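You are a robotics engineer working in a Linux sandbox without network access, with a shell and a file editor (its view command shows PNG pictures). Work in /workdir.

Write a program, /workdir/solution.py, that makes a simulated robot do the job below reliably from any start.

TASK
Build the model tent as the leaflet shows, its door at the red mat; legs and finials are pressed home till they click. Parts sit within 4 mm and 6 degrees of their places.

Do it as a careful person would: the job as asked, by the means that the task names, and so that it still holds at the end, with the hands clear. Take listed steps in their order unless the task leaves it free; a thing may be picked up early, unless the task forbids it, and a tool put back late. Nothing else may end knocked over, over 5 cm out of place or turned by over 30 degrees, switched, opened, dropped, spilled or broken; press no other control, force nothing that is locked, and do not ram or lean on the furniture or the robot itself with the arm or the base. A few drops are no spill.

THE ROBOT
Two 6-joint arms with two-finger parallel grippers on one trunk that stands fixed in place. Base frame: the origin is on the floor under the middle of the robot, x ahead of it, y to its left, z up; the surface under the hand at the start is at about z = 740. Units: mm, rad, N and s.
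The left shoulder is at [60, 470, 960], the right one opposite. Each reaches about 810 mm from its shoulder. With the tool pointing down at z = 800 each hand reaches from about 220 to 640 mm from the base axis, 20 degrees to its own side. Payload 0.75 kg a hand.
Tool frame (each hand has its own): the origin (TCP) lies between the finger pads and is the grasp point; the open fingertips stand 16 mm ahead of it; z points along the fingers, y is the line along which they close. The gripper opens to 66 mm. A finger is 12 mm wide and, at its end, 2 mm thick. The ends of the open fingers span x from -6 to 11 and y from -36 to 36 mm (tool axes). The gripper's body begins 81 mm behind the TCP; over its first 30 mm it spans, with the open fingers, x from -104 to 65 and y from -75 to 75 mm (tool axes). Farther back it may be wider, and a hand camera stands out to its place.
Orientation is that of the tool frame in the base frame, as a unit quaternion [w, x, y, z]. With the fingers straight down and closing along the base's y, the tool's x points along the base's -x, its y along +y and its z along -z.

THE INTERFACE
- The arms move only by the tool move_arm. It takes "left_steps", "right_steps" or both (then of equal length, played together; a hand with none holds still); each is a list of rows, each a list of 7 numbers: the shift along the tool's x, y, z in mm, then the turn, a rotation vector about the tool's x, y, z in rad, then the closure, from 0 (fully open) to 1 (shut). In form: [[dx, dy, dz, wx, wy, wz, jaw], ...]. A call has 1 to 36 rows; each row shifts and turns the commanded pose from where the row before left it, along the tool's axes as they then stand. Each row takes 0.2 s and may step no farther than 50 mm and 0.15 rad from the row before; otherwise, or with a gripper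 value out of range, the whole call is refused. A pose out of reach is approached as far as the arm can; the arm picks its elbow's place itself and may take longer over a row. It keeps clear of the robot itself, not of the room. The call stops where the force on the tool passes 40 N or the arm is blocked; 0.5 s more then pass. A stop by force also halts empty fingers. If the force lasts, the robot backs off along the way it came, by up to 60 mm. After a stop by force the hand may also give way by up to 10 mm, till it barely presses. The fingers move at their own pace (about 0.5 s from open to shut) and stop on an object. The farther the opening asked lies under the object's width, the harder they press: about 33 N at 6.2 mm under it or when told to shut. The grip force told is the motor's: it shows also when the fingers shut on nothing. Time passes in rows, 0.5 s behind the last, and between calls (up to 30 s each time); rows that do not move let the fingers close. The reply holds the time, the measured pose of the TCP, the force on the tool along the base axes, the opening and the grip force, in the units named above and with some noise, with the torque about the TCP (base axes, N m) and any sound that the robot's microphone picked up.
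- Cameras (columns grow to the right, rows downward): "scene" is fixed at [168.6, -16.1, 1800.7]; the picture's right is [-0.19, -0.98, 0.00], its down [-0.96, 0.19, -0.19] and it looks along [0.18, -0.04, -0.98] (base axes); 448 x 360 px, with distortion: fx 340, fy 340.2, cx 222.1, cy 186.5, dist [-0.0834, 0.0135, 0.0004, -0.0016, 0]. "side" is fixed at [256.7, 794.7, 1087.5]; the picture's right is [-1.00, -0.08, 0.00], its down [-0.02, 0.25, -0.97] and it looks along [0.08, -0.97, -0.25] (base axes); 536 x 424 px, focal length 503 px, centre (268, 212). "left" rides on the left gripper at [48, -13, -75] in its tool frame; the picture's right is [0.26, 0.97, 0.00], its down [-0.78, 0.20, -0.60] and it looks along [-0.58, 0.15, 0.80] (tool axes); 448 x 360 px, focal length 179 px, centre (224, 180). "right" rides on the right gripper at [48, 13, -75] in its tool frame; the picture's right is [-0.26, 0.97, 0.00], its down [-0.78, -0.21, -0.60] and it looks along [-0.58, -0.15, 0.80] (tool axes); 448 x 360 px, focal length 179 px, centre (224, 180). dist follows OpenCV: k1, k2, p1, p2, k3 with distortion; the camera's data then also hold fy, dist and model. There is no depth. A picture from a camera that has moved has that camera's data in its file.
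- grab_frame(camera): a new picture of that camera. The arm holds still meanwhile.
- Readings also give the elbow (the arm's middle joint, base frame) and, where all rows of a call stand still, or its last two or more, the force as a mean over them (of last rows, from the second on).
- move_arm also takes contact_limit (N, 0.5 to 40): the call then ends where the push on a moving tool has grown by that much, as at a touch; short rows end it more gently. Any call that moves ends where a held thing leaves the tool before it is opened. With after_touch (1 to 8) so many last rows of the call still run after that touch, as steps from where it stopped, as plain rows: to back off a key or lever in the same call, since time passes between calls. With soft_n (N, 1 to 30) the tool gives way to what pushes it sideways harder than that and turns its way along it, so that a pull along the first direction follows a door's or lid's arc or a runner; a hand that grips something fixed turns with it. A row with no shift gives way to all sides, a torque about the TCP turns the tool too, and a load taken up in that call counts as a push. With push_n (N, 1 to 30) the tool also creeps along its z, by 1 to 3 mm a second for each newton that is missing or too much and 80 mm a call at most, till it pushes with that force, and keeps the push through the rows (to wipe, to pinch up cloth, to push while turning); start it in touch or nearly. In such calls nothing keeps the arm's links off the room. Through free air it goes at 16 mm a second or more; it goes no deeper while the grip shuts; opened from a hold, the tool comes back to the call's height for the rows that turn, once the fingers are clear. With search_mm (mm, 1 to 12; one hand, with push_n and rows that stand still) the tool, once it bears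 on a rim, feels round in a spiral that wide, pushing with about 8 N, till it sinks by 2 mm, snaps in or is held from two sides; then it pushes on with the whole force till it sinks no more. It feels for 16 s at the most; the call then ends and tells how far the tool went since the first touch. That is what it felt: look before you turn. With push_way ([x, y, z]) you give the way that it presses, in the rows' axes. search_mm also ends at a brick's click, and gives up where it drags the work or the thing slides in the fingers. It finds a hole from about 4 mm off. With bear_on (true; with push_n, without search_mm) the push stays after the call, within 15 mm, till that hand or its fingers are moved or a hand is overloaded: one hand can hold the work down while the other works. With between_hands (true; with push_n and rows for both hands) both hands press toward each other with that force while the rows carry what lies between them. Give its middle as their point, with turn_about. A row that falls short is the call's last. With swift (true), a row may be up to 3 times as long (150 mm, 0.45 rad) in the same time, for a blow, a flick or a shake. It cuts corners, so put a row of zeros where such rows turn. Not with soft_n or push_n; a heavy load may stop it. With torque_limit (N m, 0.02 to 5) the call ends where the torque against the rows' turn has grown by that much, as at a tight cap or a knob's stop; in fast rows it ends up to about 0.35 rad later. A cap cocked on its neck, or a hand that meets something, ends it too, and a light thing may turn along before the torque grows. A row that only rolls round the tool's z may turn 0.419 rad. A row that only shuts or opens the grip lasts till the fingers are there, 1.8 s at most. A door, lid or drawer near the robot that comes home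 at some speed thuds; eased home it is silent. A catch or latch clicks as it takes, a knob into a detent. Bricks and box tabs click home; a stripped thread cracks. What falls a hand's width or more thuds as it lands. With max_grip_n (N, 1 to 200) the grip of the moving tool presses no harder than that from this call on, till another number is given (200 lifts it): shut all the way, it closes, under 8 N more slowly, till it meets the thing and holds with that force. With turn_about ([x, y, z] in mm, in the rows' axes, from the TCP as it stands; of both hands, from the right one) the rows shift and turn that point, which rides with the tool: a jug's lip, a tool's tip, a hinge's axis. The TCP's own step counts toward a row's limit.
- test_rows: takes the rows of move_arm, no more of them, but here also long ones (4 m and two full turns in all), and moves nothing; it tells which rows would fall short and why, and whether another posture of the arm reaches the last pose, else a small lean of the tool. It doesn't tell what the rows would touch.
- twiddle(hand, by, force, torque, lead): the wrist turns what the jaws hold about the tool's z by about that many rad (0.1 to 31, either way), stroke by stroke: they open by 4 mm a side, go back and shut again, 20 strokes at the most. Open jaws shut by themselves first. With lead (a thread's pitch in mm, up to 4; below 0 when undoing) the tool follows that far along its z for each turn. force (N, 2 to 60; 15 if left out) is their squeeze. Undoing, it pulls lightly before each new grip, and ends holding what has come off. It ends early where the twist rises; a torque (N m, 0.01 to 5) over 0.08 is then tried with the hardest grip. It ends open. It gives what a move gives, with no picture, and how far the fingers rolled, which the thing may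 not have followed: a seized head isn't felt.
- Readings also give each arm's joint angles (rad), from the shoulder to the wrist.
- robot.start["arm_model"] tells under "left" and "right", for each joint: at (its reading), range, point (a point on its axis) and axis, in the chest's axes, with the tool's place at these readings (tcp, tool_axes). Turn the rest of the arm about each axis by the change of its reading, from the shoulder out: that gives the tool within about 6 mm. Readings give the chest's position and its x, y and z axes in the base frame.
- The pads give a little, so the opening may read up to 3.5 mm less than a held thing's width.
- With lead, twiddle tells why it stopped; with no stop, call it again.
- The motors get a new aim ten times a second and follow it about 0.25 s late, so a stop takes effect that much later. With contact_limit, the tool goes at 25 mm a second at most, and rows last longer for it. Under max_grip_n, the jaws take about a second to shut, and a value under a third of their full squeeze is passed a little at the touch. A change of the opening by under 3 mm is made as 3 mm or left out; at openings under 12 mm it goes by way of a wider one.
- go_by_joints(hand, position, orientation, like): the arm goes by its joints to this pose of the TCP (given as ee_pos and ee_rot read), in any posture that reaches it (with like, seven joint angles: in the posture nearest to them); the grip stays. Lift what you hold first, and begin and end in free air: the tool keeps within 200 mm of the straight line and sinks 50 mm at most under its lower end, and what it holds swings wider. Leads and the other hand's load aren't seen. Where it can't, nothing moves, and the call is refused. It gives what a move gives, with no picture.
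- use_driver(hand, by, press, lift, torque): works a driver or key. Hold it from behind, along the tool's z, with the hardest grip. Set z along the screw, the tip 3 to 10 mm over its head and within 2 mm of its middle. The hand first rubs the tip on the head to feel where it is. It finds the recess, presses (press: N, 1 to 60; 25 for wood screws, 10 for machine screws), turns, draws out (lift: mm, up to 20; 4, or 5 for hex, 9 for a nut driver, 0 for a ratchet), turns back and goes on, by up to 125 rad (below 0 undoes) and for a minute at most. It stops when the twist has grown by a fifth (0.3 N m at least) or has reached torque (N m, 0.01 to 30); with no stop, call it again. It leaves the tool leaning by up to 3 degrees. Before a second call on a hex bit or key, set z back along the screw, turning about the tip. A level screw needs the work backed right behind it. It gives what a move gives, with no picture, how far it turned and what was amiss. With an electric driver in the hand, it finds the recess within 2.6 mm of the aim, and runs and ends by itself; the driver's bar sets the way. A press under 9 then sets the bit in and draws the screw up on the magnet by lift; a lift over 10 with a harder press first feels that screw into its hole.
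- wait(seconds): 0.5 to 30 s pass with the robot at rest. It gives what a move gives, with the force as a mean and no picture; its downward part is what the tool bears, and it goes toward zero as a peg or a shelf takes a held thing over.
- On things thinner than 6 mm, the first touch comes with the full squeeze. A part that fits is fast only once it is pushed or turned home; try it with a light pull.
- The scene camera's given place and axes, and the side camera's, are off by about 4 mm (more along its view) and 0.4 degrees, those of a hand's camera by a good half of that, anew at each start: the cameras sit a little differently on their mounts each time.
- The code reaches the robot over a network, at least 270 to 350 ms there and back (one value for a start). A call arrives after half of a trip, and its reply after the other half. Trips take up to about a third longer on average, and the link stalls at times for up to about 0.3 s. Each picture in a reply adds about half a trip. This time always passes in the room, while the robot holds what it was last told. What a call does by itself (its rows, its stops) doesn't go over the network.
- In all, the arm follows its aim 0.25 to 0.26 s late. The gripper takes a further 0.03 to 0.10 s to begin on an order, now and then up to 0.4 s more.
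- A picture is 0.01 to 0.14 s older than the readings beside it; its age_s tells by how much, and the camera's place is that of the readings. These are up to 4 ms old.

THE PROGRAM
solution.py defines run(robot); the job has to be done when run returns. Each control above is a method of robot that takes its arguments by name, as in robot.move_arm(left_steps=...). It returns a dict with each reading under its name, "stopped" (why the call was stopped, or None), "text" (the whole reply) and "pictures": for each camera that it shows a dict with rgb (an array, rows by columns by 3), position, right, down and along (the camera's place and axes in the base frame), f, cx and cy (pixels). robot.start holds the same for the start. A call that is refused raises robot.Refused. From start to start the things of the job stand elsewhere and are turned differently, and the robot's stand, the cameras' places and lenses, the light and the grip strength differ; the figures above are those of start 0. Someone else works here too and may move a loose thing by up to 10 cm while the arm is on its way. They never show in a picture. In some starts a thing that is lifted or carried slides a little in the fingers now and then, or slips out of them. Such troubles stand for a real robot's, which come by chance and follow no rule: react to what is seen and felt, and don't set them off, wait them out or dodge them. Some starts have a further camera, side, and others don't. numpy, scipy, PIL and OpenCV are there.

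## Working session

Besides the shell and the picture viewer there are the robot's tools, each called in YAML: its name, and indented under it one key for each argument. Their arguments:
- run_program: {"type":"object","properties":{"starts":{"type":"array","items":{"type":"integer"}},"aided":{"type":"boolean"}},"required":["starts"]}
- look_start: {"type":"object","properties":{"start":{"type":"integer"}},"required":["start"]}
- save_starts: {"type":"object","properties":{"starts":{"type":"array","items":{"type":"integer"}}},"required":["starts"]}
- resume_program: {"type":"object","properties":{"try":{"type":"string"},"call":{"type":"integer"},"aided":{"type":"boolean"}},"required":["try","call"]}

Start 0 reads:
time_s: 0.0
left_ee_pos: [349.2, 58.3, 1010.8]
left_ee_rot: [-0.003, 0.001, 1.0, 0.006]
left_contact_force: [-0.2, 0.6, 0.0]
left_torque: [0.0, 0.02, -0.02]
left_opening: 65.9
left_grasp_force: 0.1
left_joint angles: [0.958, 0.548, 0.0, 0.937, 0.0, 1.672, 0.956]
left_elbow: [179.0, 300.0, 1185.1]
right_ee_pos: [355.2, -317.4, 1041.2]
right_ee_rot: [-0.004, -0.001, 1.0, -0.003]
right_contact_force: [0.2, -0.7, 0.0]
right_torque: [-0.02, -0.02, 0.0]
right_opening: 65.9
right_grasp_force: 0.0
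right_joint angles: [0.476, -0.08, 0.0, 1.728, 0.0, 1.504, 0.475]
right_elbow: [91.0, -454.1, 1263.9]
chest position: [0.0, -0.1, 960.0]
chest axes: [[1.0, -0.0002, 0.0], [0.0002, 1.0, 0.0], [0.0, 0.0, 1.0]]
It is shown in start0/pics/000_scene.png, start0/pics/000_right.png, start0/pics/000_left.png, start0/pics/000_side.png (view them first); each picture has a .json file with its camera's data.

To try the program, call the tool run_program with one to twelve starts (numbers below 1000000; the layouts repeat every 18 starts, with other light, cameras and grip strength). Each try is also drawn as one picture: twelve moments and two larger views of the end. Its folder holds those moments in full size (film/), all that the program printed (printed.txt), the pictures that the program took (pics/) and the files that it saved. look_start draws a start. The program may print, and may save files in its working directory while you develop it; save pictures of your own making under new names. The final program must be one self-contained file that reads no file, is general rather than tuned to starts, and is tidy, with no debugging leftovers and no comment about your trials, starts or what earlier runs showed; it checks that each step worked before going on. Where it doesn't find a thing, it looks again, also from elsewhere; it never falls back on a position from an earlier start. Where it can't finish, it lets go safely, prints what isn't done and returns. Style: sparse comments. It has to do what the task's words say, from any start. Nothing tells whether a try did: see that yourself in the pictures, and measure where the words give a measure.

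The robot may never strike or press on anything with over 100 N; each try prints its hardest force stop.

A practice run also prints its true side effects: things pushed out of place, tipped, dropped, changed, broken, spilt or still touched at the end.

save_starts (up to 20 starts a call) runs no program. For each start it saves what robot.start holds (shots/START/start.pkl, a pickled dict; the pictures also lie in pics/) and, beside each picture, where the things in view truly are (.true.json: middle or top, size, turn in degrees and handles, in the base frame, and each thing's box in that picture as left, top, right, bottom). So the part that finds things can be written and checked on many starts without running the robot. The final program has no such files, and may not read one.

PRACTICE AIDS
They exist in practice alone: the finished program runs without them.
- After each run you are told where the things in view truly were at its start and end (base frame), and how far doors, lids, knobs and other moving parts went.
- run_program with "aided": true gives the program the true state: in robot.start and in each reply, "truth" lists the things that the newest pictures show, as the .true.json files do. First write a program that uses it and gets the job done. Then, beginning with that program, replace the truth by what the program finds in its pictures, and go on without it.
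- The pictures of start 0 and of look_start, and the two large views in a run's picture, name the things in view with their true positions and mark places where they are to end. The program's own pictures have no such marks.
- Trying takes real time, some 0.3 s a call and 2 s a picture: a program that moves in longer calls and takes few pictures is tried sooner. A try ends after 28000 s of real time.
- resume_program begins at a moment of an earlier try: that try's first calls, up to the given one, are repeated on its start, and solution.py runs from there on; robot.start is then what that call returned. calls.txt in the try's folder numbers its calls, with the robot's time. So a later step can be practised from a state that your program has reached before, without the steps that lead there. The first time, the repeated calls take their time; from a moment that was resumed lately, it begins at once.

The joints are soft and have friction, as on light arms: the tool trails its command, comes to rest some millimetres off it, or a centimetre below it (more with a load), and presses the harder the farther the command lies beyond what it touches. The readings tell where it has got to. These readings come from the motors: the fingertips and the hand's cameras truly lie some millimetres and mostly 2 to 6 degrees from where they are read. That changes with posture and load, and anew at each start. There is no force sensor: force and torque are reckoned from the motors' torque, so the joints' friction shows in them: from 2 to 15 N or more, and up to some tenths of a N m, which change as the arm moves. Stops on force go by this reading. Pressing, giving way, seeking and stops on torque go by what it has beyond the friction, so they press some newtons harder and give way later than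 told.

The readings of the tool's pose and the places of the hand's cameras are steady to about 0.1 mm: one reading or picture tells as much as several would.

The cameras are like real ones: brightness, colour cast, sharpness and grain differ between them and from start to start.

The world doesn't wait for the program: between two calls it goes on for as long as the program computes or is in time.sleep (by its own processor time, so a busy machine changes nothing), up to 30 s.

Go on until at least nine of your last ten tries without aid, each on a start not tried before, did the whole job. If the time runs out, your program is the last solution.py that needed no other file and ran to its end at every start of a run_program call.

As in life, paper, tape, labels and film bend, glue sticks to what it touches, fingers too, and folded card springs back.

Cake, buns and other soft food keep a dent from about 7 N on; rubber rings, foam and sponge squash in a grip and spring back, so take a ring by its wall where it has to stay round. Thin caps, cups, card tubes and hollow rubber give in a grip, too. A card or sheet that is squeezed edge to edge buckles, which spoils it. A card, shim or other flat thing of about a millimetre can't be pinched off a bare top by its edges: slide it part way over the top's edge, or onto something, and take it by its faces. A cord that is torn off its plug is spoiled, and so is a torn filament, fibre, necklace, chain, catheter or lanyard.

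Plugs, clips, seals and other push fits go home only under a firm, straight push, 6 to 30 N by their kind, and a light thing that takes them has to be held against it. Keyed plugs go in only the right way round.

```bash
cd /workdir; ls -laR . | head -50; for f in start0/pics/*.json; do echo $f; cat $f; echo; done; nproc; free -g; python3 -V; pip list 2>/dev/null
```

```text
.:
total 16
drwxr-xr-x  4 agent agent 4096 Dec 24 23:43 .
drwxr-xr-x 22 root  root  4096 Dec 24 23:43 ..
drwxr-xr-x  2 agent agent 4096 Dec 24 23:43 pics
drwxr-xr-x  3 agent agent 4096 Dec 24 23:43 start0

./pics:
total 8
drwxr-xr-x 2 agent agent 4096 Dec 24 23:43 .
drwxr-xr-x 4 agent agent 4096 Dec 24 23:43 ..

./start0:
total 12
drwxr-xr-x 3 agent agent 4096 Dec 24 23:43 .
drwxr-xr-x 4 agent agent 4096 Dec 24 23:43 ..
drwxr-xr-x 2 agent agent 4096 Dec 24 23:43 pics

./start0/pics:
total 1048
drwxr-xr-x 2 agent agent   4096 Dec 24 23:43 .
drwxr-xr-x 3 agent agent   4096 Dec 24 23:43 ..
-rw-r--r-- 1 agent agent    193 Jan  1  1970 000_left.json
-rw-r--r-- 1 agent agent 247400 Jan  1  1970 000_left.png
-rw-r--r-- 1 agent agent    197 Jan  1  1970 000_right.json
-rw-r--r-- 1 agent agent 268961 Jan  1  1970 000_right.png
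-rw-r--r-- 1 agent agent    276 Jan  1  1970 000_scene.json
-rw-r--r-- 1 agent agent 221724 Jan  1  1970 000_scene.png
-rw-r--r-- 1 agent agent    195 Jan  1  1970 000_side.json
-rw-r--r-- 1 agent agent 299279 Jan  1  1970 000_side.png
start0/pics/000_left.json
{"position": [301.6, 44.5, 1086.0], "right": [-0.2553, 0.9667, 0.0144], "down": [0.7795, 0.1971, 0.5945], "along": [0.5719, 0.163, -0.804], "f": 179.1, "cx": 224.0, "cy": 180.0, "age_s": 0.092}
start0/pics/000_right.json
{"position": [308.6, -304.7, 1117.1], "right": [0.2537, 0.9673, -0.0056], "down": [0.78, -0.2011, 0.5927], "along": [0.5721, -0.1547, -0.8054], "f": 179.1, "cx": 224.0, "cy": 180.0, "age_s": 0.085}
start0/pics/000_scene.json
{"position": [168.6, -16.1, 1800.7], "right": [-0.1899, -0.9818, 0.0], "down": [-0.9645, 0.1866, -0.1869], "along": [0.1835, -0.0355, -0.9824], "f": 340.0, "cx": 222.1, "cy": 186.5, "fy": 340.2, "dist": [-0.0834, 0.0135, 0.0004, -0.0016, 0], "model": "radial", "age_s": 0.086}
start0/pics/000_side.json
{"position": [256.7, 794.7, 1087.5], "right": [-0.9966, -0.0824, 0.0], "down": [-0.0203, 0.2451, -0.9693], "along": [0.0799, -0.966, -0.246], "f": 502.9, "cx": 268.0, "cy": 212.0, "age_s": 0.096}
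2
               total        used        free      shared  buff/cache   available
Mem:               3           0           3           0           0           3
Swap:              0           0           0
Python 3.13.15
```

View /workdir/start0/pics/000_scene.png

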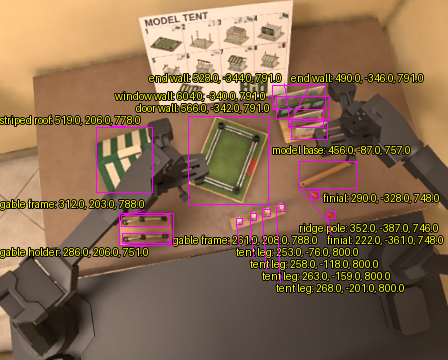

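View /workdir/start0/pics/000_right.png

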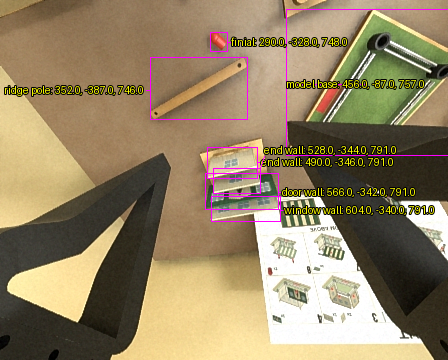

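View /workdir/start0/pics/000_left.png

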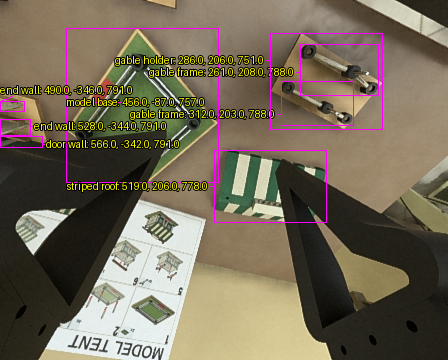

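View /workdir/start0/pics/000_side.png

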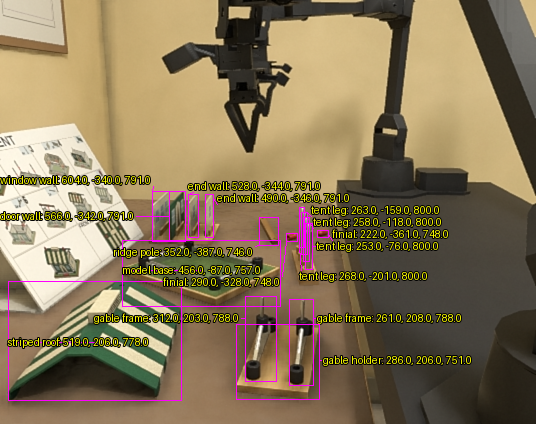

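save_starts:
  starts: [0,1,2,3,4,5,6,7,8,9,10,11,12,13,14,15,16,17]

```text
shots/0: start.pkl, pics/000_scene.true.json, pics/000_right.true.json, pics/000_left.true.json, pics/000_side.true.json
shots/1: start.pkl, pics/000_scene.true.json, pics/000_right.true.json, pics/000_left.true.json, pics/000_side.true.json
shots/2: start.pkl, pics/000_scene.true.json, pics/000_right.true.json, pics/000_left.true.json, pics/000_side.true.json
shots/3: start.pkl, pics/000_scene.true.json, pics/000_right.true.json, pics/000_left.true.json, pics/000_side.true.json
shots/4: start.pkl, pics/000_scene.true.json, pics/000_right.true.json, pics/000_left.true.json, pics/000_side.true.json
shots/5: start.pkl, pics/000_scene.true.json, pics/000_right.true.json, pics/000_left.true.json, pics/000_side.true.json
shots/6: start.pkl, pics/000_scene.true.json, pics/000_right.true.json, pics/000_left.true.json, pics/000_side.true.json
shots/7: start.pkl, pics/000_scene.true.json, pics/000_right.true.json, pics/000_left.true.json, pics/000_side.true.json
shots/8: start.pkl, pics/000_scene.true.json, pics/000_right.true.json, pics/000_left.true.json, pics/000_side.true.json
shots/9: start.pkl, pics/000_scene.true.json, pics/000_right.true.json, pics/000_left.true.json, pics/000_side.true.json
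shots/10: start.pkl, pics/000_scene.true.json, pics/000_right.true.json, pics/000_left.true.json, pics/000_side.true.json
shots/11: start.pkl, pics/000_scene.true.json, pics/000_right.true.json, pics/000_left.true.json, pics/000_side.true.json
shots/12: start.pkl, pics/000_scene.true.json, pics/000_right.true.json, pics/000_left.true.json, pics/000_side.true.json
shots/13: start.pkl, pics/000_scene.true.json, pics/000_right.true.json, pics/000_left.true.json, pics/000_side.true.json
shots/14: start.pkl, pics/000_scene.true.json, pics/000_right.true.json, pics/000_left.true.json, pics/000_side.true.json
shots/15: start.pkl, pics/000_scene.true.json, pics/000_right.true.json, pics/000_left.true.json, pics/000_side.true.json
shots/16: start.pkl, pics/000_scene.true.json, pics/000_right.true.json, pics/000_left.true.json, pics/000_side.true.json
shots/17: start.pkl, pics/000_scene.true.json, pics/000_right.true.json, pics/000_left.true.json, pics/000_side.true.json
```

```bash
cd /workdir; ls -R shots/0; cat shots/0/pics/000_scene.true.json; python3 -c "
import pickle
d=pickle.load(open('shots/0/start.pkl','rb'))
for k,v in d.items():
    if k=='pictures':
        for c,p in v.items():
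            print(c,{a:(b if a!='rgb' else b.shape) for a,b in p.items()})
    else: print(k,v)
import numpy,scipy,cv2,PIL
print(numpy.__version__,scipy.__version__,cv2.__version__,PIL.__version__)
"; which gcc g++ cc; python3 -c "import matplotlib"; python3 -c "import numba"
```

```text
shots/0:
pics
start.pkl

shots/0/pics:
000_left.json
000_left.png
000_left.true.json
000_right.json
000_right.png
000_right.true.json
000_scene.json
000_scene.png
000_scene.true.json
000_side.json
000_side.png
000_side.true.json
{"time_s": 0.0, "things": [{"name": "model base", "centre": [456.0, -87.0, 757.0], "size": [240.0, 180.0, 35.0], "yaw": -32.0, "tilt": 0, "foot_top_z": [740.0, 775.0], "box": [188, 116, 268, 204]}, {"name": "end wall", "centre": [490.0, -346.0, 791.0], "size": [96.0, 4.0, 82.0], "yaw": -87.0, "tilt": 0, "foot_top_z": [750.0, 832.0], "box": [291, 121, 327, 139]}, {"name": "end wall", "centre": [528.0, -344.0, 791.0], "size": [96.0, 4.0, 82.0], "yaw": -87.0, "tilt": 0, "foot_top_z": [750.0, 832.0], "box": [288, 109, 323, 127]}, {"name": "door wall", "centre": [566.0, -342.0, 791.0], "size": [156.0, 4.0, 82.0], "yaw": -87.0, "tilt": 0, "foot_top_z": [750.0, 832.0], "box": [276, 96, 329, 119]}, {"name": "window wall", "centre": [604.0, -340.0, 791.0], "size": [156.0, 4.0, 82.0], "yaw": -87.0, "tilt": 0, "foot_top_z": [750.0, 832.0], "box": [272, 85, 325, 109]}, {"name": "gable frame", "centre": [261.0, 208.0, 788.0], "size": [18.0, 138.0, 77.0], "yaw": -5.0, "tilt": 0, "foot_top_z": [750.0, 827.0], "box": [122, 233, 169, 243]}, {"name": "gable frame", "centre": [312.0, 203.0, 788.0], "size": [18.0, 138.0, 77.0], "yaw": -5.0, "tilt": 0, "foot_top_z": [750.0, 827.0], "box": [121, 215, 168, 226]}, {"name": "ridge pole", "centre": [352.0, -387.0, 746.0], "size": [202.0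, 16.0, 12.0], "yaw": -76.0, "tilt": 0, "foot_top_z": [740.0, 752.0], "box": [299, 161, 357, 188]}, {"name": "striped roof", "centre": [519.0, 206.0, 778.0], "size": [216.0, 166.0, 76.0], "yaw": 97.0, "tilt": 0, "foot_top_z": [740.0, 816.0], "box": [96, 127, 152, 192]}, {"name": "tent leg", "centre": [253.0, -76.0, 800.0], "size": [12.0, 12.0, 100.0], "yaw": -84.0, "tilt": 0, "foot_top_z": [750.0, 850.0], "box": [236, 218, 242, 224]}, {"name": "tent leg", "centre": [258.0, -118.0, 800.0], "size": [12.0, 12.0, 100.0], "yaw": -84.0, "tilt": 0, "foot_top_z": [750.0, 850.0], "box": [250, 213, 256, 220]}, {"name": "tent leg", "centre": [263.0, -159.0, 800.0], "size": [12.0, 12.0, 100.0], "yaw": -84.0, "tilt": 0, "foot_top_z": [750.0, 850.0], "box": [262, 209, 270, 216]}, {"name": "tent leg", "centre": [268.0, -201.0, 800.0], "size": [12.0, 12.0, 100.0], "yaw": -84.0, "tilt": 0, "foot_top_z": [750.0, 850.0], "box": [276, 204, 284, 211]}, {"name": "finial", "centre": [290.0, -328.0, 748.0], "size": [17.0, 17.0, 27.0], "yaw": 42.0, "tilt": 86, "foot_top_z": [739.0, 758.0], "box": [310, 191, 319, 199]}, {"name": "finial", "centre": [222.0, -361.0, 748.0], "size": [17.0, 17.0, 27.0], "yaw": -132.0, "tilt": 86, "foot_top_z": [739.0, 758.0], "box": [327, 211, 335, 218]}, {"name": "gable holder", "centre": [286.0, 206.0, 751.0], "size": [160.0, 84.0, 22.0], "yaw": -95.0, "tilt": 0, "foot_top_z": [740.0, 762.0], "box": [119, 213, 173, 245]}]}stopped None
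text time_s: 0.0
left_ee_pos: [349.2, 58.3, 1010.8]
left_ee_rot: [-0.003, 0.001, 1.0, 0.006]
left_contact_force: [-0.2, 0.6, 0.0]
left_torque: [0.0, 0.02, -0.02]
left_opening: 65.9
left_grasp_force: 0.1
left_joint angles: [0.958, 0.548, 0.0, 0.937, 0.0, 1.672, 0.956]
left_elbow: [179.0, 300.0, 1185.1]
right_ee_pos: [355.2, -317.4, 1041.2]
right_ee_rot: [-0.004, -0.001, 1.0, -0.003]
right_contact_force: [0.2, -0.7, 0.0]
right_torque: [-0.02, -0.02, 0.0]
right_opening: 65.9
right_grasp_force: 0.0
right_joint angles: [0.476, -0.08, 0.0, 1.728, 0.0, 1.504, 0.475]
right_elbow: [91.0, -454.1, 1263.9]
chest position: [0.0, -0.1, 960.0]
chest axes: [[1.0, -0.0002, 0.0], [0.0002, 1.0, 0.0], [0.0, 0.0, 1.0]]
time_s 0.0
left_ee_pos [349.2, 58.3, 1010.8]
left_ee_rot [-0.003, 0.001, 1.0, 0.006]
left_contact_force [-0.2, 0.6, 0.0]
left_torque [0.0, 0.02, -0.02]
left_opening 65.9
left_grasp_force 0.1
left_joint angles [0.958, 0.548, 0.0, 0.937, 0.0, 1.672, 0.956]
left_elbow [179.0, 300.0, 1185.1]
right_ee_pos [355.2, -317.4, 1041.2]
right_ee_rot [-0.004, -0.001, 1.0, -0.003]
right_contact_force [0.2, -0.7, 0.0]
right_torque [-0.02, -0.02, 0.0]
right_opening 65.9
right_grasp_force 0.0
right_joint angles [0.476, -0.08, 0.0, 1.728, 0.0, 1.504, 0.475]
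right_elbow [91.0, -454.1, 1263.9]
chest position [0.0, -0.1, 960.0]
chest axes [[1.0, -0.0002, 0.0], [0.0002, 1.0, 0.0], [0.0, 0.0, 1.0]]
scene {'position': array([ 168.6,  -16.1, 1800.7]), 'right': array([-0.1899, -0.9818,  0.    ]), 'down': array([-0.9645,  0.1866, -0.1869]), 'along': array([ 0.1835, -0.0355, -0.9824]), 'f': 340.0, 'cx': 222.1, 'cy': 186.5, 'fy': 340.2, 'dist': array([-0.0834,  0.0135,  0.0004, -0.0016,  0.    ]), 'model': 'radial', 'age_s': 0.086, 'rgb': (360, 448, 3)}
right {'position': array([ 308.6, -304.7, 1117.1]), 'right': array([ 0.2537,  0.9673, -0.0056]), 'down': array([ 0.78  , -0.2011,  0.5927]), 'along': array([ 0.5721, -0.1547, -0.8054]), 'f': 179.1, 'cx': 224.0, 'cy': 180.0, 'age_s': 0.085, 'rgb': (360, 448, 3)}
left {'position': array([ 301.6,   44.5, 1086. ]), 'right': array([-0.2553,  0.9667,  0.0144]), 'down': array([0.7795, 0.1971, 0.5945]), 'along': array([ 0.5719,  0.163 , -0.804 ]), 'f': 179.1, 'cx': 224.0, 'cy': 180.0, 'age_s': 0.092, 'rgb': (360, 448, 3)}
side {'position': array([ 256.7,  794.7, 1087.5]), 'right': array([-0.9966, -0.0824,  0.    ]), 'down': array([-0.0203,  0.2451, -0.9693]), 'along': array([ 0.0799, -0.966 , -0.246 ]), 'f': 502.9, 'cx': 268.0, 'cy': 212.0, 'age_s': 0.096, 'rgb': (424, 536, 3)}
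arm_model {'left': {'at': [0.95853, 0.54856, 0.0, 0.93707, -0.00087, 1.67133, 0.95574], 'range': [[-3.05433, 3.05433], [-1.81514, 1.22173], [0.0, 0.0], [0.03491, 3.10669], [-3.05433, 3.05433], [-1.8326, 2.19911], [-3.05433, 3.05433]], 'point': [[60.0, 470.0, -48.0], [60.0, 470.0, 0.0], [60.0, 470.0, 0.0], [179.1, 300.4, 224.9], [293.7, 137.4, 242.0], [350.9, 55.8, 250.5], [350.1, 57.2, 145.7]], 'axis': [[0.0, 0.0, -1.0], [0.8183, 0.5748, 0.0], [0.0, 0.0, 0.0], [0.8183, 0.5748, 0.0], [-0.5727, 0.8153, -0.0851], [0.8183, 0.5748, 0.0008], [0.0082, -0.013, 0.9999]], 'slides': [False, False, False, False, False, False, False], 'tcp': [349.4, 58.4, 50.8], 'tool_axes': [[-1.0, 0.0018, 0.0074], [0.0019, 0.9999, 0.013], [-0.0074, 0.013, -0.9999]]}, 'right': {'at': [0.47717, -0.08081, 0.0, 1.72788, -0.00035, 1.50378, 0.47473], 'range': [[-3.05433, 3.05433], [-1.81514, 1.22173], [0.0, 0.0], [0.03491, 3.10669], [-3.05433, 3.05433], [-1.8326, 2.19911], [-3.05433, 3.05433]], 'point': [[60.0, -470.0, -48.1], [60.0, -470.0, 0.0], [60.0, -470.0, 0.0], [91.2, -453.9, 303.8], [268.4, -362.3, 288.6], [357.0, -316.5, 280.9], [356.1, -317.0, 176.2]], 'axis': [[0.0, 0.0, 1.0], [-0.4592, 0.8883, 0.0], [0.0, 0.0, 0.0], [-0.4592, 0.8883, 0.0], [0.8857, 0.4579, -0.0763], [-0.4592, 0.8883, -0.0003], [-0.0081, -0.0045, -1.0]], 'slides': [False, False, False, False, False, False, False], 'tcp': [355.4, -317.4, 81.2], 'tool_axes': [[-1.0, -0.0015, 0.0073], [-0.0015, 1.0, -0.0045], [-0.0073, -0.0045, -1.0]]}}
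2.3.5 1.16.1 4.12.0 12.3.0which: no gcc in (/usr/local/sbin:/usr/local/bin:/usr/sbin:/usr/bin:/sbin:/bin)
which: no g++ in (/usr/local/sbin:/usr/local/bin:/usr/sbin:/usr/bin:/sbin:/bin)
which: no cc in (/usr/local/sbin:/usr/local/bin:/usr/sbin:/usr/bin:/sbin:/bin)
Traceback (most recent call last):
  File "<string>", line 1, in <module>
    import matplotlib
ModuleNotFoundError: No module named 'matplotlib'
Traceback (most recent call last):
  File "<string>", line 1, in <module>
    import numba
ModuleNotFoundError: No module named 'numba'
```

```bash
cd /workdir; mkdir -p v; cat > tl.py <<'E'
import pickle, json, numpy as np, cv2
from PIL import Image
def start(i): return pickle.load(open(f'/workdir/shots/{i}/start.pkl','rb'))
def up(a,k=2,interp=cv2.INTER_CUBIC): return cv2.resize(a,None,fx=k,fy=k,interpolation=interp)
def save(a,n): Image.fromarray(np.clip(a,0,255).astype(np.uint8)).save('/workdir/v/'+n+'.png')
def grid(ims,cols):
    h=max(i.shape[0] for i in ims); w=max(i.shape[1] for i in ims)
    rows=(len(ims)+cols-1)//cols
    o=np.zeros((rows*h,cols*w,3),np.uint8)
    for k,i in enumerate(ims): o[k//cols*h:k//cols*h+i.shape[0],k%cols*w:k%cols*w+i.shape[1]]=i
    return o
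def rd(p): return np.array(Image.open(p).convert('RGB'))
E
python3 -c "
from tl import *
save(grid([start(i)['scene']['rgb'] for i in range(9)],3),'a')
save(grid([start(i)['scene']['rgb'] for i in range(9,18)],3),'b')
save(up(start(0)['scene']['rgb'][:260,60:400],4),'c')
"
python3 - <<'E'
import json
for i in range(18):
    t=json.load(open(f'/workdir/shots/{i}/pics/000_scene.true.json'))['things']
    print(i)
    for x in t: print('   ',x['name'],x['centre'],x['size'],x['yaw'],x['tilt'],x['foot_top_z']) if i in (1,2) else None
E
```

```text
0
1
    model base [464.0, 64.0, 757.0] [240.0, 180.0, 35.0] -92.0 0 [740.0, 775.0]
    end wall [471.0, -232.0, 791.0] [96.0, 4.0, 82.0] -112.0 0 [750.0, 832.0]
    end wall [506.0, -246.0, 791.0] [96.0, 4.0, 82.0] -112.0 0 [750.0, 832.0]
    door wall [541.0, -260.0, 791.0] [156.0, 4.0, 82.0] -112.0 0 [750.0, 832.0]
    window wall [576.0, -275.0, 791.0] [156.0, 4.0, 82.0] -112.0 0 [750.0, 832.0]
    gable frame [343.0, 331.0, 788.0] [18.0, 138.0, 77.0] 21.0 0 [750.0, 827.0]
    gable frame [391.0, 350.0, 788.0] [18.0, 138.0, 77.0] 21.0 0 [750.0, 827.0]
    ridge pole [489.0, -113.0, 746.0] [202.0, 16.0, 12.0] 177.0 0 [740.0, 752.0]
    striped roof [538.0, 430.0, 778.0] [216.0, 166.0, 76.0] -89.0 0 [740.0, 816.0]
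    tent leg [312.0, 181.0, 800.0] [12.0, 12.0, 100.0] -105.0 0 [750.0, 850.0]
    tent leg [301.0, 141.0, 800.0] [12.0, 12.0, 100.0] -105.0 0 [750.0, 850.0]
    tent leg [290.0, 100.0, 800.0] [12.0, 12.0, 100.0] -105.0 0 [750.0, 850.0]
    tent leg [279.0, 59.0, 800.0] [12.0, 12.0, 100.0] -105.0 0 [750.0, 850.0]
    finial [278.0, -47.0, 748.0] [17.0, 17.0, 27.0] -80.0 86 [739.0, 758.0]
    finial [296.0, -121.0, 748.0] [17.0, 17.0, 27.0] -30.0 86 [739.0, 758.0]
    gable holder [367.0, 340.0, 751.0] [160.0, 84.0, 22.0] -69.0 0 [740.0, 762.0]
2
    model base [527.0, 40.0, 757.0] [240.0, 180.0, 35.0] -77.0 0 [740.0, 775.0]
    end wall [486.0, -247.0, 791.0] [96.0, 4.0, 82.0] -120.0 0 [750.0, 832.0]
    end wall [519.0, -266.0, 791.0] [96.0, 4.0, 82.0] -120.0 0 [750.0, 832.0]
    door wall [551.0, -286.0, 791.0] [156.0, 4.0, 82.0] -120.0 0 [750.0, 832.0]
    window wall [584.0, -305.0, 791.0] [156.0, 4.0, 82.0] -120.0 0 [750.0, 832.0]
    gable frame [299.0, 237.0, 788.0] [18.0, 138.0, 77.0] -13.0 0 [750.0, 827.0]
    gable frame [350.0, 225.0, 788.0] [18.0, 138.0, 77.0] -13.0 0 [750.0, 827.0]
    ridge pole [326.0, -303.0, 746.0] [202.0, 16.0, 12.0] 69.0 0 [740.0, 752.0]
    striped roof [584.0, 390.0, 778.0] [216.0, 166.0, 76.0] 113.0 0 [740.0, 816.0]
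    tent leg [276.0, 98.0, 800.0] [12.0, 12.0, 100.0] -90.0 0 [750.0, 850.0]
    tent leg [276.0, 56.0, 800.0] [12.0, 12.0, 100.0] -90.0 0 [750.0, 850.0]
    tent leg [276.0, 14.0, 800.0] [12.0, 12.0, 100.0] -90.0 0 [750.0, 850.0]
    tent leg [276.0, -28.0, 800.0] [12.0, 12.0, 100.0] -90.0 0 [750.0, 850.0]
    finial [384.0, -134.0, 748.0] [17.0, 17.0, 27.0] -164.0 86 [739.0, 758.0]
    finial [274.0, -162.0, 748.0] [17.0, 17.0, 27.0] 92.0 86 [739.0, 758.0]
    gable holder [325.0, 231.0, 751.0] [160.0, 84.0, 22.0] -103.0 0 [740.0, 762.0]
3
4
5
6
7
8
9
10
11
12
13
14
15
16
17Traceback (most recent call last):
  File "<string>", line 3, in <module>
    save(grid([start(i)['scene']['rgb'] for i in range(9)],3),'a')
               ~~~~~~~~^^^^^^^^^
KeyError: 'scene'
```

View /workdir/v/a.png

```text
The path /workdir/v/a.png does not exist. Please provide a valid path.
```

View /workdir/v/b.png

```text
The path /workdir/v/b.png does not exist. Please provide a valid path.
```

View /workdir/v/c.png

```text
The path /workdir/v/c.png does not exist. Please provide a valid path.
```

```bash
cd /workdir; python3 -c "
from tl import *
print(start(0).keys())
save(grid([start(i)['pictures']['scene']['rgb'] for i in range(9)],3),'a')
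save(grid([start(i)['pictures']['scene']['rgb'] for i in range(9,18)],3),'b')
save(up(start(0)['pictures']['scene']['rgb'][:260,60:400],4),'c')
for i in range(18): print(i,list(start(i)['pictures']),start(i)['pictures']['scene']['position'],start(i)['pictures']['scene']['f'],start(i)['left_ee_pos'],start(i)['right_ee_pos'],start(i)['chest position'])
"
```

```text
dict_keys(['stopped', 'text', 'time_s', 'left_ee_pos', 'left_ee_rot', 'left_contact_force', 'left_torque', 'left_opening', 'left_grasp_force', 'left_joint angles', 'left_elbow', 'right_ee_pos', 'right_ee_rot', 'right_contact_force', 'right_torque', 'right_opening', 'right_grasp_force', 'right_joint angles', 'right_elbow', 'chest position', 'chest axes', 'pictures', 'arm_model'])
0 ['scene', 'right', 'left', 'side'] [ 168.6  -16.1 1800.7] 340.0 [349.2, 58.3, 1010.8] [355.2, -317.4, 1041.2] [0.0, -0.1, 960.0]
1 ['scene', 'right', 'left', 'side'] [ 148.5   -8.8 1850.7] 389.3 [371.3, 242.5, 997.5] [349.8, -53.9, 1010.7] [0.1, 0.1, 960.0]
2 ['scene', 'right', 'left', 'side'] [ 196.4 -137.2 1850.9] 397.8 [326.8, 135.6, 994.5] [378.5, -177.0, 984.3] [0.0, -0.1, 960.0]
3 ['scene', 'right', 'left', 'side'] [  85.9 -236.5 2128.1] 456.4 [381.0, 171.2, 980.5] [340.0, -98.3, 1032.8] [0.1, 0.0, 960.1]
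4 ['scene', 'right', 'left', 'side'] [ 495.8   74.1 1851.2] 370.8 [328.5, 132.1, 1055.9] [359.2, -214.4, 1060.5] [-0.2, 0.0, 960.0]
5 ['scene', 'right', 'left', 'side'] [ 199.5   94.4 1777.2] 286.2 [342.9, 88.6, 1038.6] [444.3, -362.7, 1010.7] [-0.1, -0.0, 960.0]
6 ['scene', 'right', 'left', 'side'] [ 193.8   49.3 1810.3] 347.6 [371.0, 192.7, 1009.4] [396.1, -220.3, 1014.7] [-0.1, 0.0, 959.8]
7 ['scene', 'right', 'left', 'side'] [  29.9 -126.  1756. ] 371.5 [368.9, 196.8, 975.7] [276.9, -86.8, 1056.4] [-0.2, -0.1, 959.9]
8 ['scene', 'right', 'left', 'side'] [ 198.5  174.7 1803.8] 325.6 [282.8, 65.2, 1055.8] [390.6, -257.6, 1045.4] [-0.1, 0.0, 960.2]
9 ['scene', 'right', 'left', 'side'] [ 309.5 -140.4 1800.5] 339.1 [265.3, 117.8, 1085.2] [394.0, -139.2, 978.0] [0.1, 0.2, 959.9]
10 ['scene', 'right', 'left', 'side'] [ 214.5  -52.1 1826.8] 400.3 [375.2, 185.2, 991.5] [345.9, -74.9, 997.3] [0.1, 0.0, 960.1]
11 ['scene', 'right', 'left', 'side'] [ -30.3  114.1 2143. ] 456.4 [318.3, 156.0, 1050.0] [332.6, -121.4, 1032.4] [0.2, 0.0, 960.0]
12 ['scene', 'right', 'left', 'side'] [  23.4  109.4 1792.5] 363.9 [352.5, 27.3, 953.4] [336.4, -416.5, 983.4] [-0.0, -0.0, 960.0]
13 ['scene', 'right', 'left', 'side'] [   5.4 -310.1 2140.3] 456.4 [324.9, 141.8, 1018.3] [307.9, -175.0, 1074.5] [-0.1, 0.1, 960.0]
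14 ['scene', 'right', 'left', 'side'] [ 204.2 -296.1 1807.6] 419.7 [339.8, 100.1, 1040.0] [367.3, -200.5, 991.4] [0.2, 0.2, 960.0]
15 ['scene', 'right', 'left', 'side'] [ 186.3 -111.3 1792.5] 315.1 [353.6, 24.2, 1020.3] [377.9, -388.8, 999.7] [-0.1, 0.1, 960.1]
16 ['scene', 'right', 'left', 'side'] [-100.  -196.9 2065.9] 456.4 [377.5, 179.5, 983.0] [277.4, -84.4, 1062.8] [0.0, -0.1, 960.1]
17 ['scene', 'right', 'left', 'side'] [ 132.6    8.7 1828.6] 386.6 [413.7, 258.8, 1005.0] [335.5, -112.7, 997.3] [-0.1, 0.1, 959.9]
```

View /workdir/v/a.png

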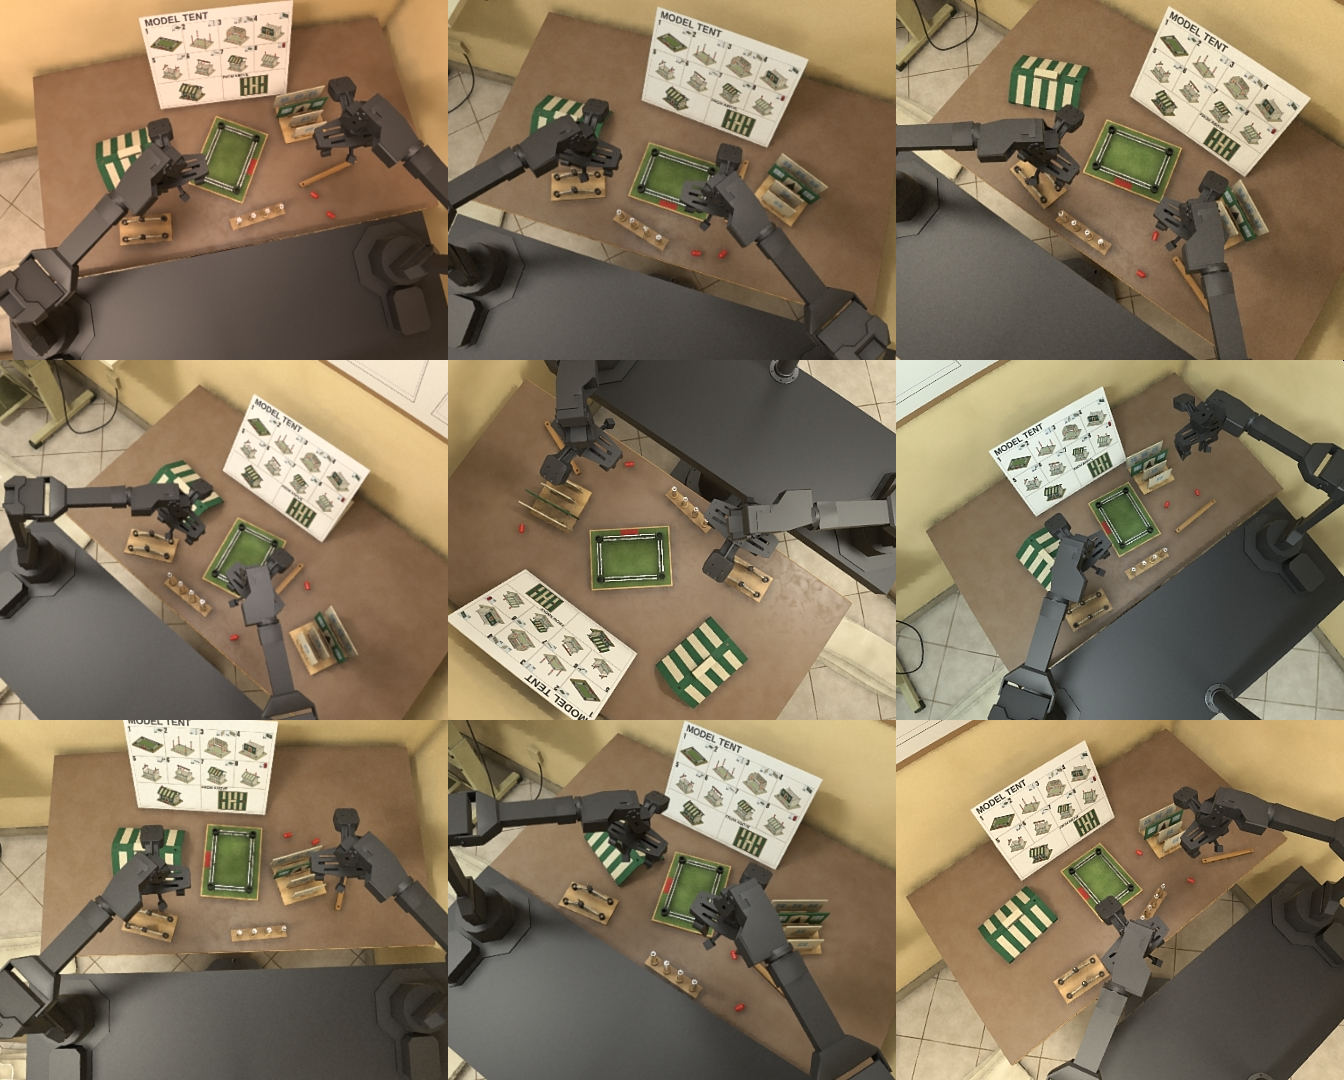

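View /workdir/v/b.png

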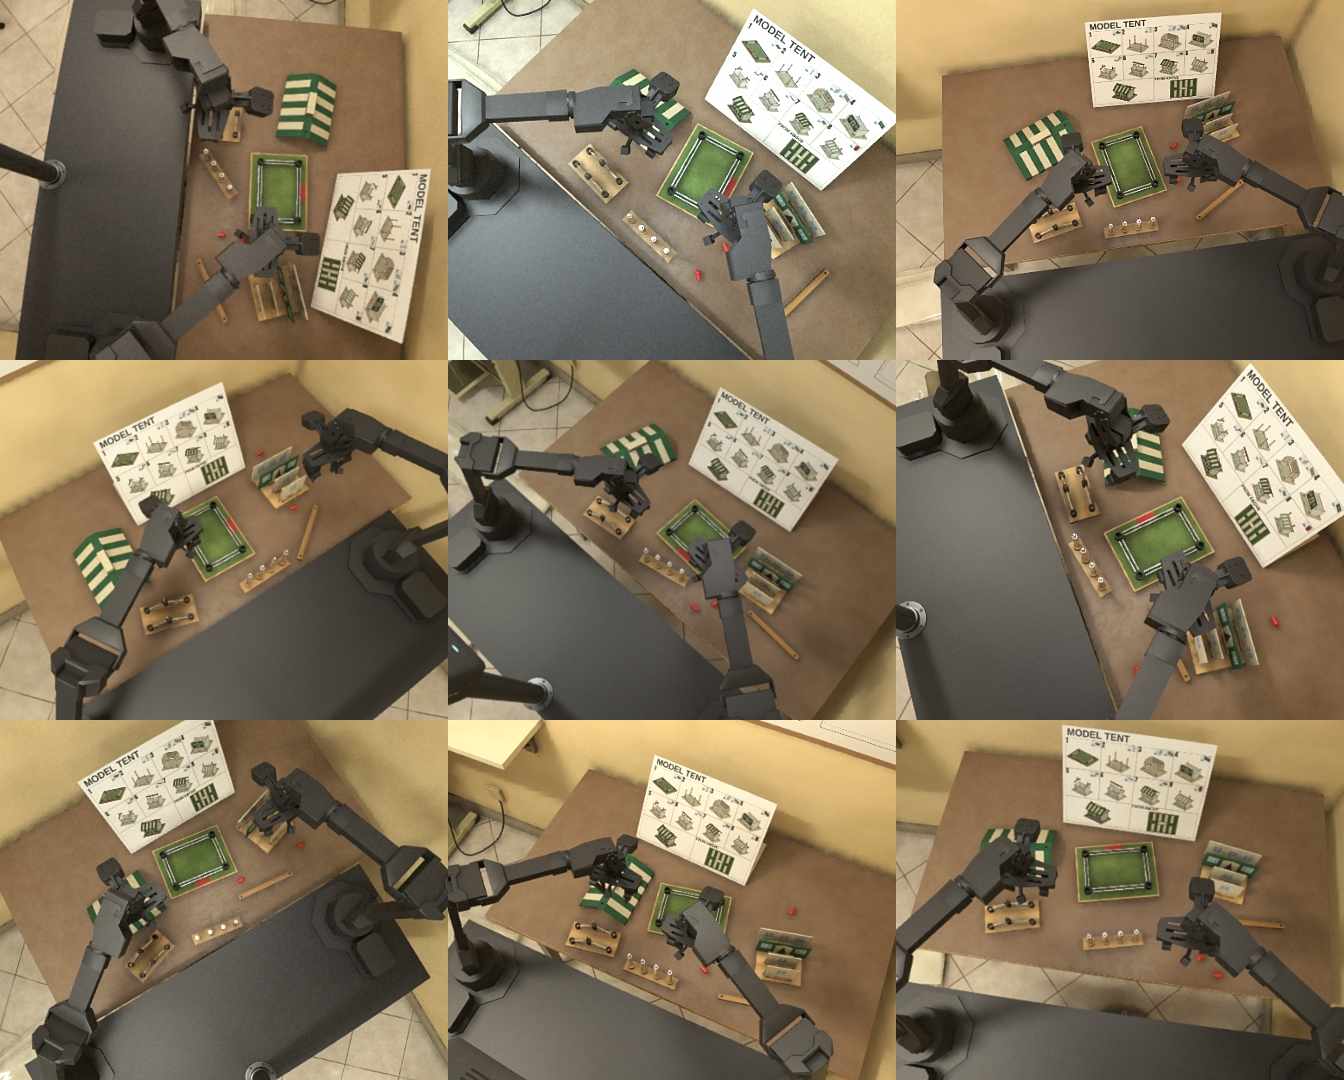

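View /workdir/v/c.png

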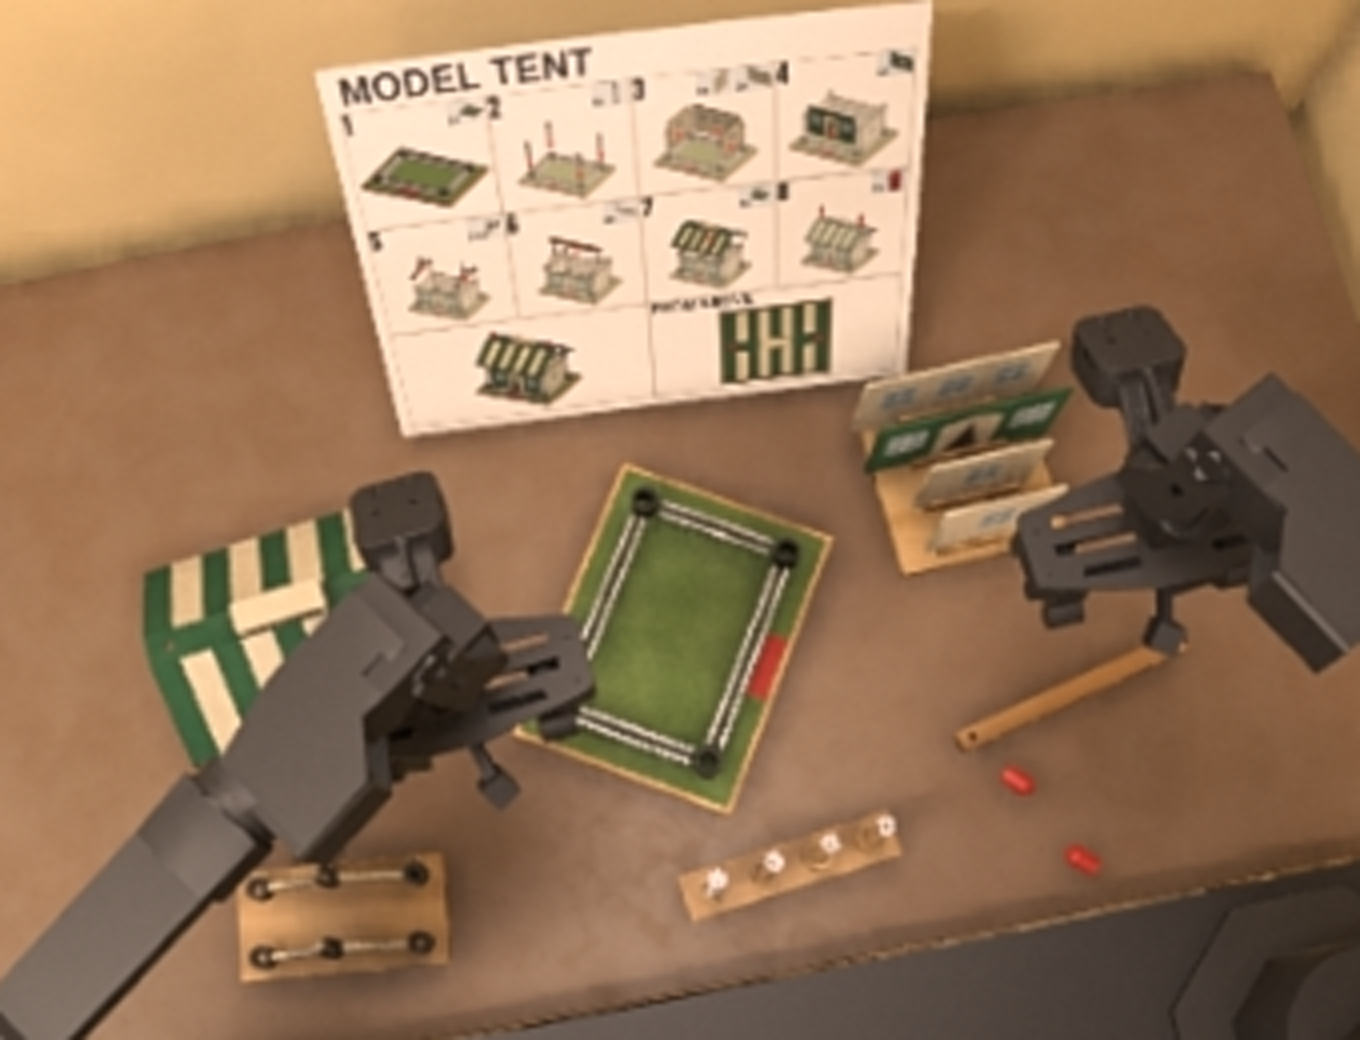

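```bash
cd /workdir; python3 - <<'E'
import json,glob
for i in range(18):
    T={}
    for f in sorted(glob.glob(f'/workdir/shots/{i}/pics/*.true.json')):
        for x in json.load(open(f))['things']: T[(x['name'],tuple(x['centre']))]=x
    s=''
    for n in ['model base','door wall','gable holder','ridge pole','striped roof','tent leg','finial']:
        L=[x for x in T.values() if x['name']==n]
        if n=='tent leg': L=[L[0],L[-1]]
        s+=n.split()[-1][:4]+' '+' '.join('(%d,%d,%d)'%(x['centre'][0],x['centre'][1],x['yaw']) for x in L)+' '
    print(i,s, set(x['name'] for x in T.values())-{'model base','door wall','gable holder','ridge pole','striped roof','tent leg','finial','end wall','window wall','gable frame'}, set((x['name'],tuple(x['size']),x['centre'][2],x['tilt']) for x in T.values()) if i in(0,) else len(set((x['name'],tuple(x['size']),x['centre'][2],x['tilt']) for x in T.values())), set(x['foot_top_z'][0] for x in T.values() if x['name']=='model base'))
E
```

```text
0 base (456,-87,-32) wall (566,-342,-87) hold (286,206,-95) pole (352,-387,-76) roof (519,206,97) leg (253,-76,-84) (268,-201,-84) fini (290,-328,42) (222,-361,-132)  set() {('gable holder', (160.0, 84.0, 22.0), 751.0, 0), ('tent leg', (12.0, 12.0, 100.0), 800.0, 0), ('finial', (17.0, 17.0, 27.0), 748.0, 86), ('striped roof', (216.0, 166.0, 76.0), 778.0, 0), ('gable frame', (18.0, 138.0, 77.0), 788.0, 0), ('model base', (240.0, 180.0, 35.0), 757.0, 0), ('door wall', (156.0, 4.0, 82.0), 791.0, 0), ('window wall', (156.0, 4.0, 82.0), 791.0, 0), ('ridge pole', (202.0, 16.0, 12.0), 746.0, 0), ('end wall', (96.0, 4.0, 82.0), 791.0, 0)} {740.0}
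1 base (464,64,-92) wall (541,-260,-112) hold (367,340,-69) pole (489,-113,177) roof (538,430,-89) leg (312,181,-105) (279,59,-105) fini (278,-47,-80) (296,-121,-30)  set() 10 {740.0}
2 base (527,40,-77) wall (551,-286,-120) hold (325,231,-103) pole (326,-303,69) roof (584,390,113) leg (276,98,-90) (276,-28,-90) fini (384,-134,-164) (274,-162,92)  set() 10 {740.0}
3 base (498,34,12) wall (463,-317,-114) hold  pole (507,-110,179) roof (542,338,83) leg (291,155,-88) (294,29,-88) fini (289,-101,146) (563,-167,-130)  {'leg holder'} 10 {740.0}
4 base (506,-55,-52) wall (511,-326,-83) hold (359,251,-87) pole (350,-429,-112) roof (635,294,-14) leg (296,68,-99) (278,-57,-99) fini (274,-225,-49) (627,-378,-146)  set() 10 {740.0}
5 base (458,-125,173) wall (570,-326,-98) hold  pole (306,-353,93) roof (485,185,-172) leg (276,-28,-95) (265,-153,-95) fini (407,-293,122) (377,-420,162)  {'wall holder'} 10 {740.0}
6 base (515,15,174) wall (476,-189,-75) hold  pole (448,-339,164) roof (551,277,-95) leg (282,2,-87) (289,-123,-87) fini (600,-168,-73) (577,-261,122)  {'wall holder'} 10 {740.0}
7 base (459,80,-164) wall (535,-217,-56) hold (264,322,-81) pole (353,-249,-105) roof (474,347,68) leg (222,57,-92) (218,-69,-92) fini (362,-116,-133) (244,-202,148)  set() 10 {740.0}
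8 base (583,-57,-180) wall (601,-358,-99) hold  pole (373,-481,65) roof (638,257,97) leg (374,-62,-72) (414,-182,-72) fini (587,-233,-162) (385,-307,26)  {'leg holder'} 10 {740.0}
9 base (469,17,92) wall (502,-282,-72) hold  pole (289,-299,-60) roof (548,291,83) leg (239,106,-52) (317,7,-52) fini (306,-130,-176) (368,-145,92)  {'wall holder'} 10 {740.0}
10 base (468,49,12) wall (520,-199,-108) hold (273,273,-94) pole (387,-357,173) roof (491,302,-88) leg (241,113,-91) (238,-13,-91) fini (250,-114,-129) (351,-126,64)  set() 10 {740.0}
11 base (491,12,-169) wall (619,-286,-76) hold (336,268,-78) pole (337,-263,-59) roof (607,282,114) leg (281,96,-88) (284,-30,-88) fini (421,-139,128) (543,-150,121)  set() 10 {740.0}
12 base (429,-111,-2) wall (491,-415,-90) hold (288,124,-107) pole (276,-382,-54) roof (510,203,180) leg (237,-121,-90) (237,-247,-90) fini (373,-396,-102) (612,-431,-88)  set() 10 {740.0}
13 base (467,-21,-94) wall (510,-264,-84) hold (325,261,-83) pole (380,-384,-94) roof (568,359,-19) leg (301,64,-79) (325,-59,-79) fini (284,-148,-91) (337,-191,158)  set() 10 {740.0}
14 base (432,-8,-174) wall (491,-299,-99) hold  pole (357,-258,-86) roof (468,279,-107) leg (227,57,-80) (249,-68,-80) fini (257,-293,-120) (630,-310,90)  {'wall holder'} 10 {740.0}
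15 base (470,-166,-98) wall (476,-431,-72) hold  pole (277,-329,85) roof (451,111,-83) leg (241,-50,-99) (221,-174,-99) fini (335,-268,99) (333,-510,76)  {'wall holder'} 10 {740.0}
16 base (511,11,-79) wall (500,-297,-76) hold (306,252,-80) pole (320,-270,102) roof (497,268,-1) leg (275,103,-89) (278,-23,-89) fini (657,-286,-2) (356,-105,65)  set() 10 {740.0}
17 base (593,81,103) wall (642,-249,-99) hold (411,363,-75) pole (487,-331,93) roof (611,385,-83) leg (364,122,-76) (393,-1,-76) fini (367,-191,-48) (323,-246,88)  set() 10 {740.0}
```

look_start:
  start: 4

```text
time_s: 0.0
left_ee_pos: [328.5, 132.1, 1055.9]
left_ee_rot: [-0.004, 0.001, 1.0, 0.004]
left_contact_force: [-0.2, -0.4, -0.4]
left_torque: [0.0, -0.03, 0.0]
left_opening: 66.0
left_grasp_force: 0.0
left_joint angles: [0.899, 0.26, 0.0, 1.239, 0.002, 1.655, 0.897]
left_elbow: [144.1, 364.9, 1235.0]
right_ee_pos: [359.2, -214.4, 1060.5]
right_ee_rot: [-0.005, 0.0, 1.0, -0.004]
right_contact_force: [0.3, 0.2, 0.7]
right_torque: [0.02, -0.02, -0.02]
right_opening: 66.0
right_grasp_force: 0.1
right_joint angles: [0.707, 0.126, 0.0, 1.412, 0.0, 1.618, 0.705]
right_elbow: [133.0, -407.0, 1250.0]
chest position: [-0.2, 0.0, 960.0]
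chest axes: [[1.0, -0.0002, 0.0], [0.0002, 1.0, 0.0], [0.0, 0.0, 1.0]]
pictures: runs/002_start4/pics/000_scene.png, runs/002_start4/pics/000_right.png, runs/002_start4/pics/000_left.png, runs/002_start4/pics/000_side.png
```

View /workdir/runs/002_start4/pics/000_scene.png

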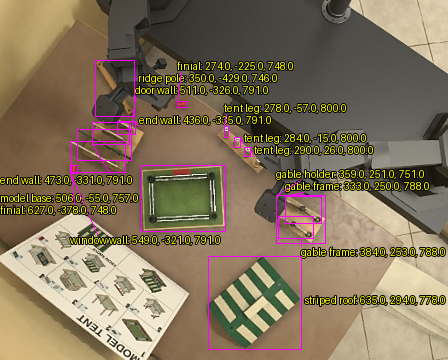

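```bash
cd /workdir; python3 - <<'E'
import json,glob
from tl import *
for i in (3,5):
    for f in sorted(glob.glob(f'/workdir/shots/{i}/pics/*scene.true.json')):
        for x in json.load(open(f))['things']:
            if 'holder' in x['name']: print(x)
s=start(4)['pictures']
save(grid([up(s['left']['rgb']),up(s['right']['rgb']),up(s['side']['rgb'],1.67)],2),'a')
E
```

```text
{'name': 'leg holder', 'centre': [293.0, 92.0, 753.0], 'size': [170.0, 36.0, 26.0], 'yaw': -88.0, 'tilt': 0, 'foot_top_z': [740.0, 766.0], 'box': [164, 216, 213, 258]}
{'name': 'wall holder', 'centre': [551.0, -323.0, 752.0], 'size': [140.0, 144.0, 24.0], 'yaw': -98.0, 'tilt': 0, 'foot_top_z': [740.0, 764.0], 'box': [231, 95, 279, 136]}
```

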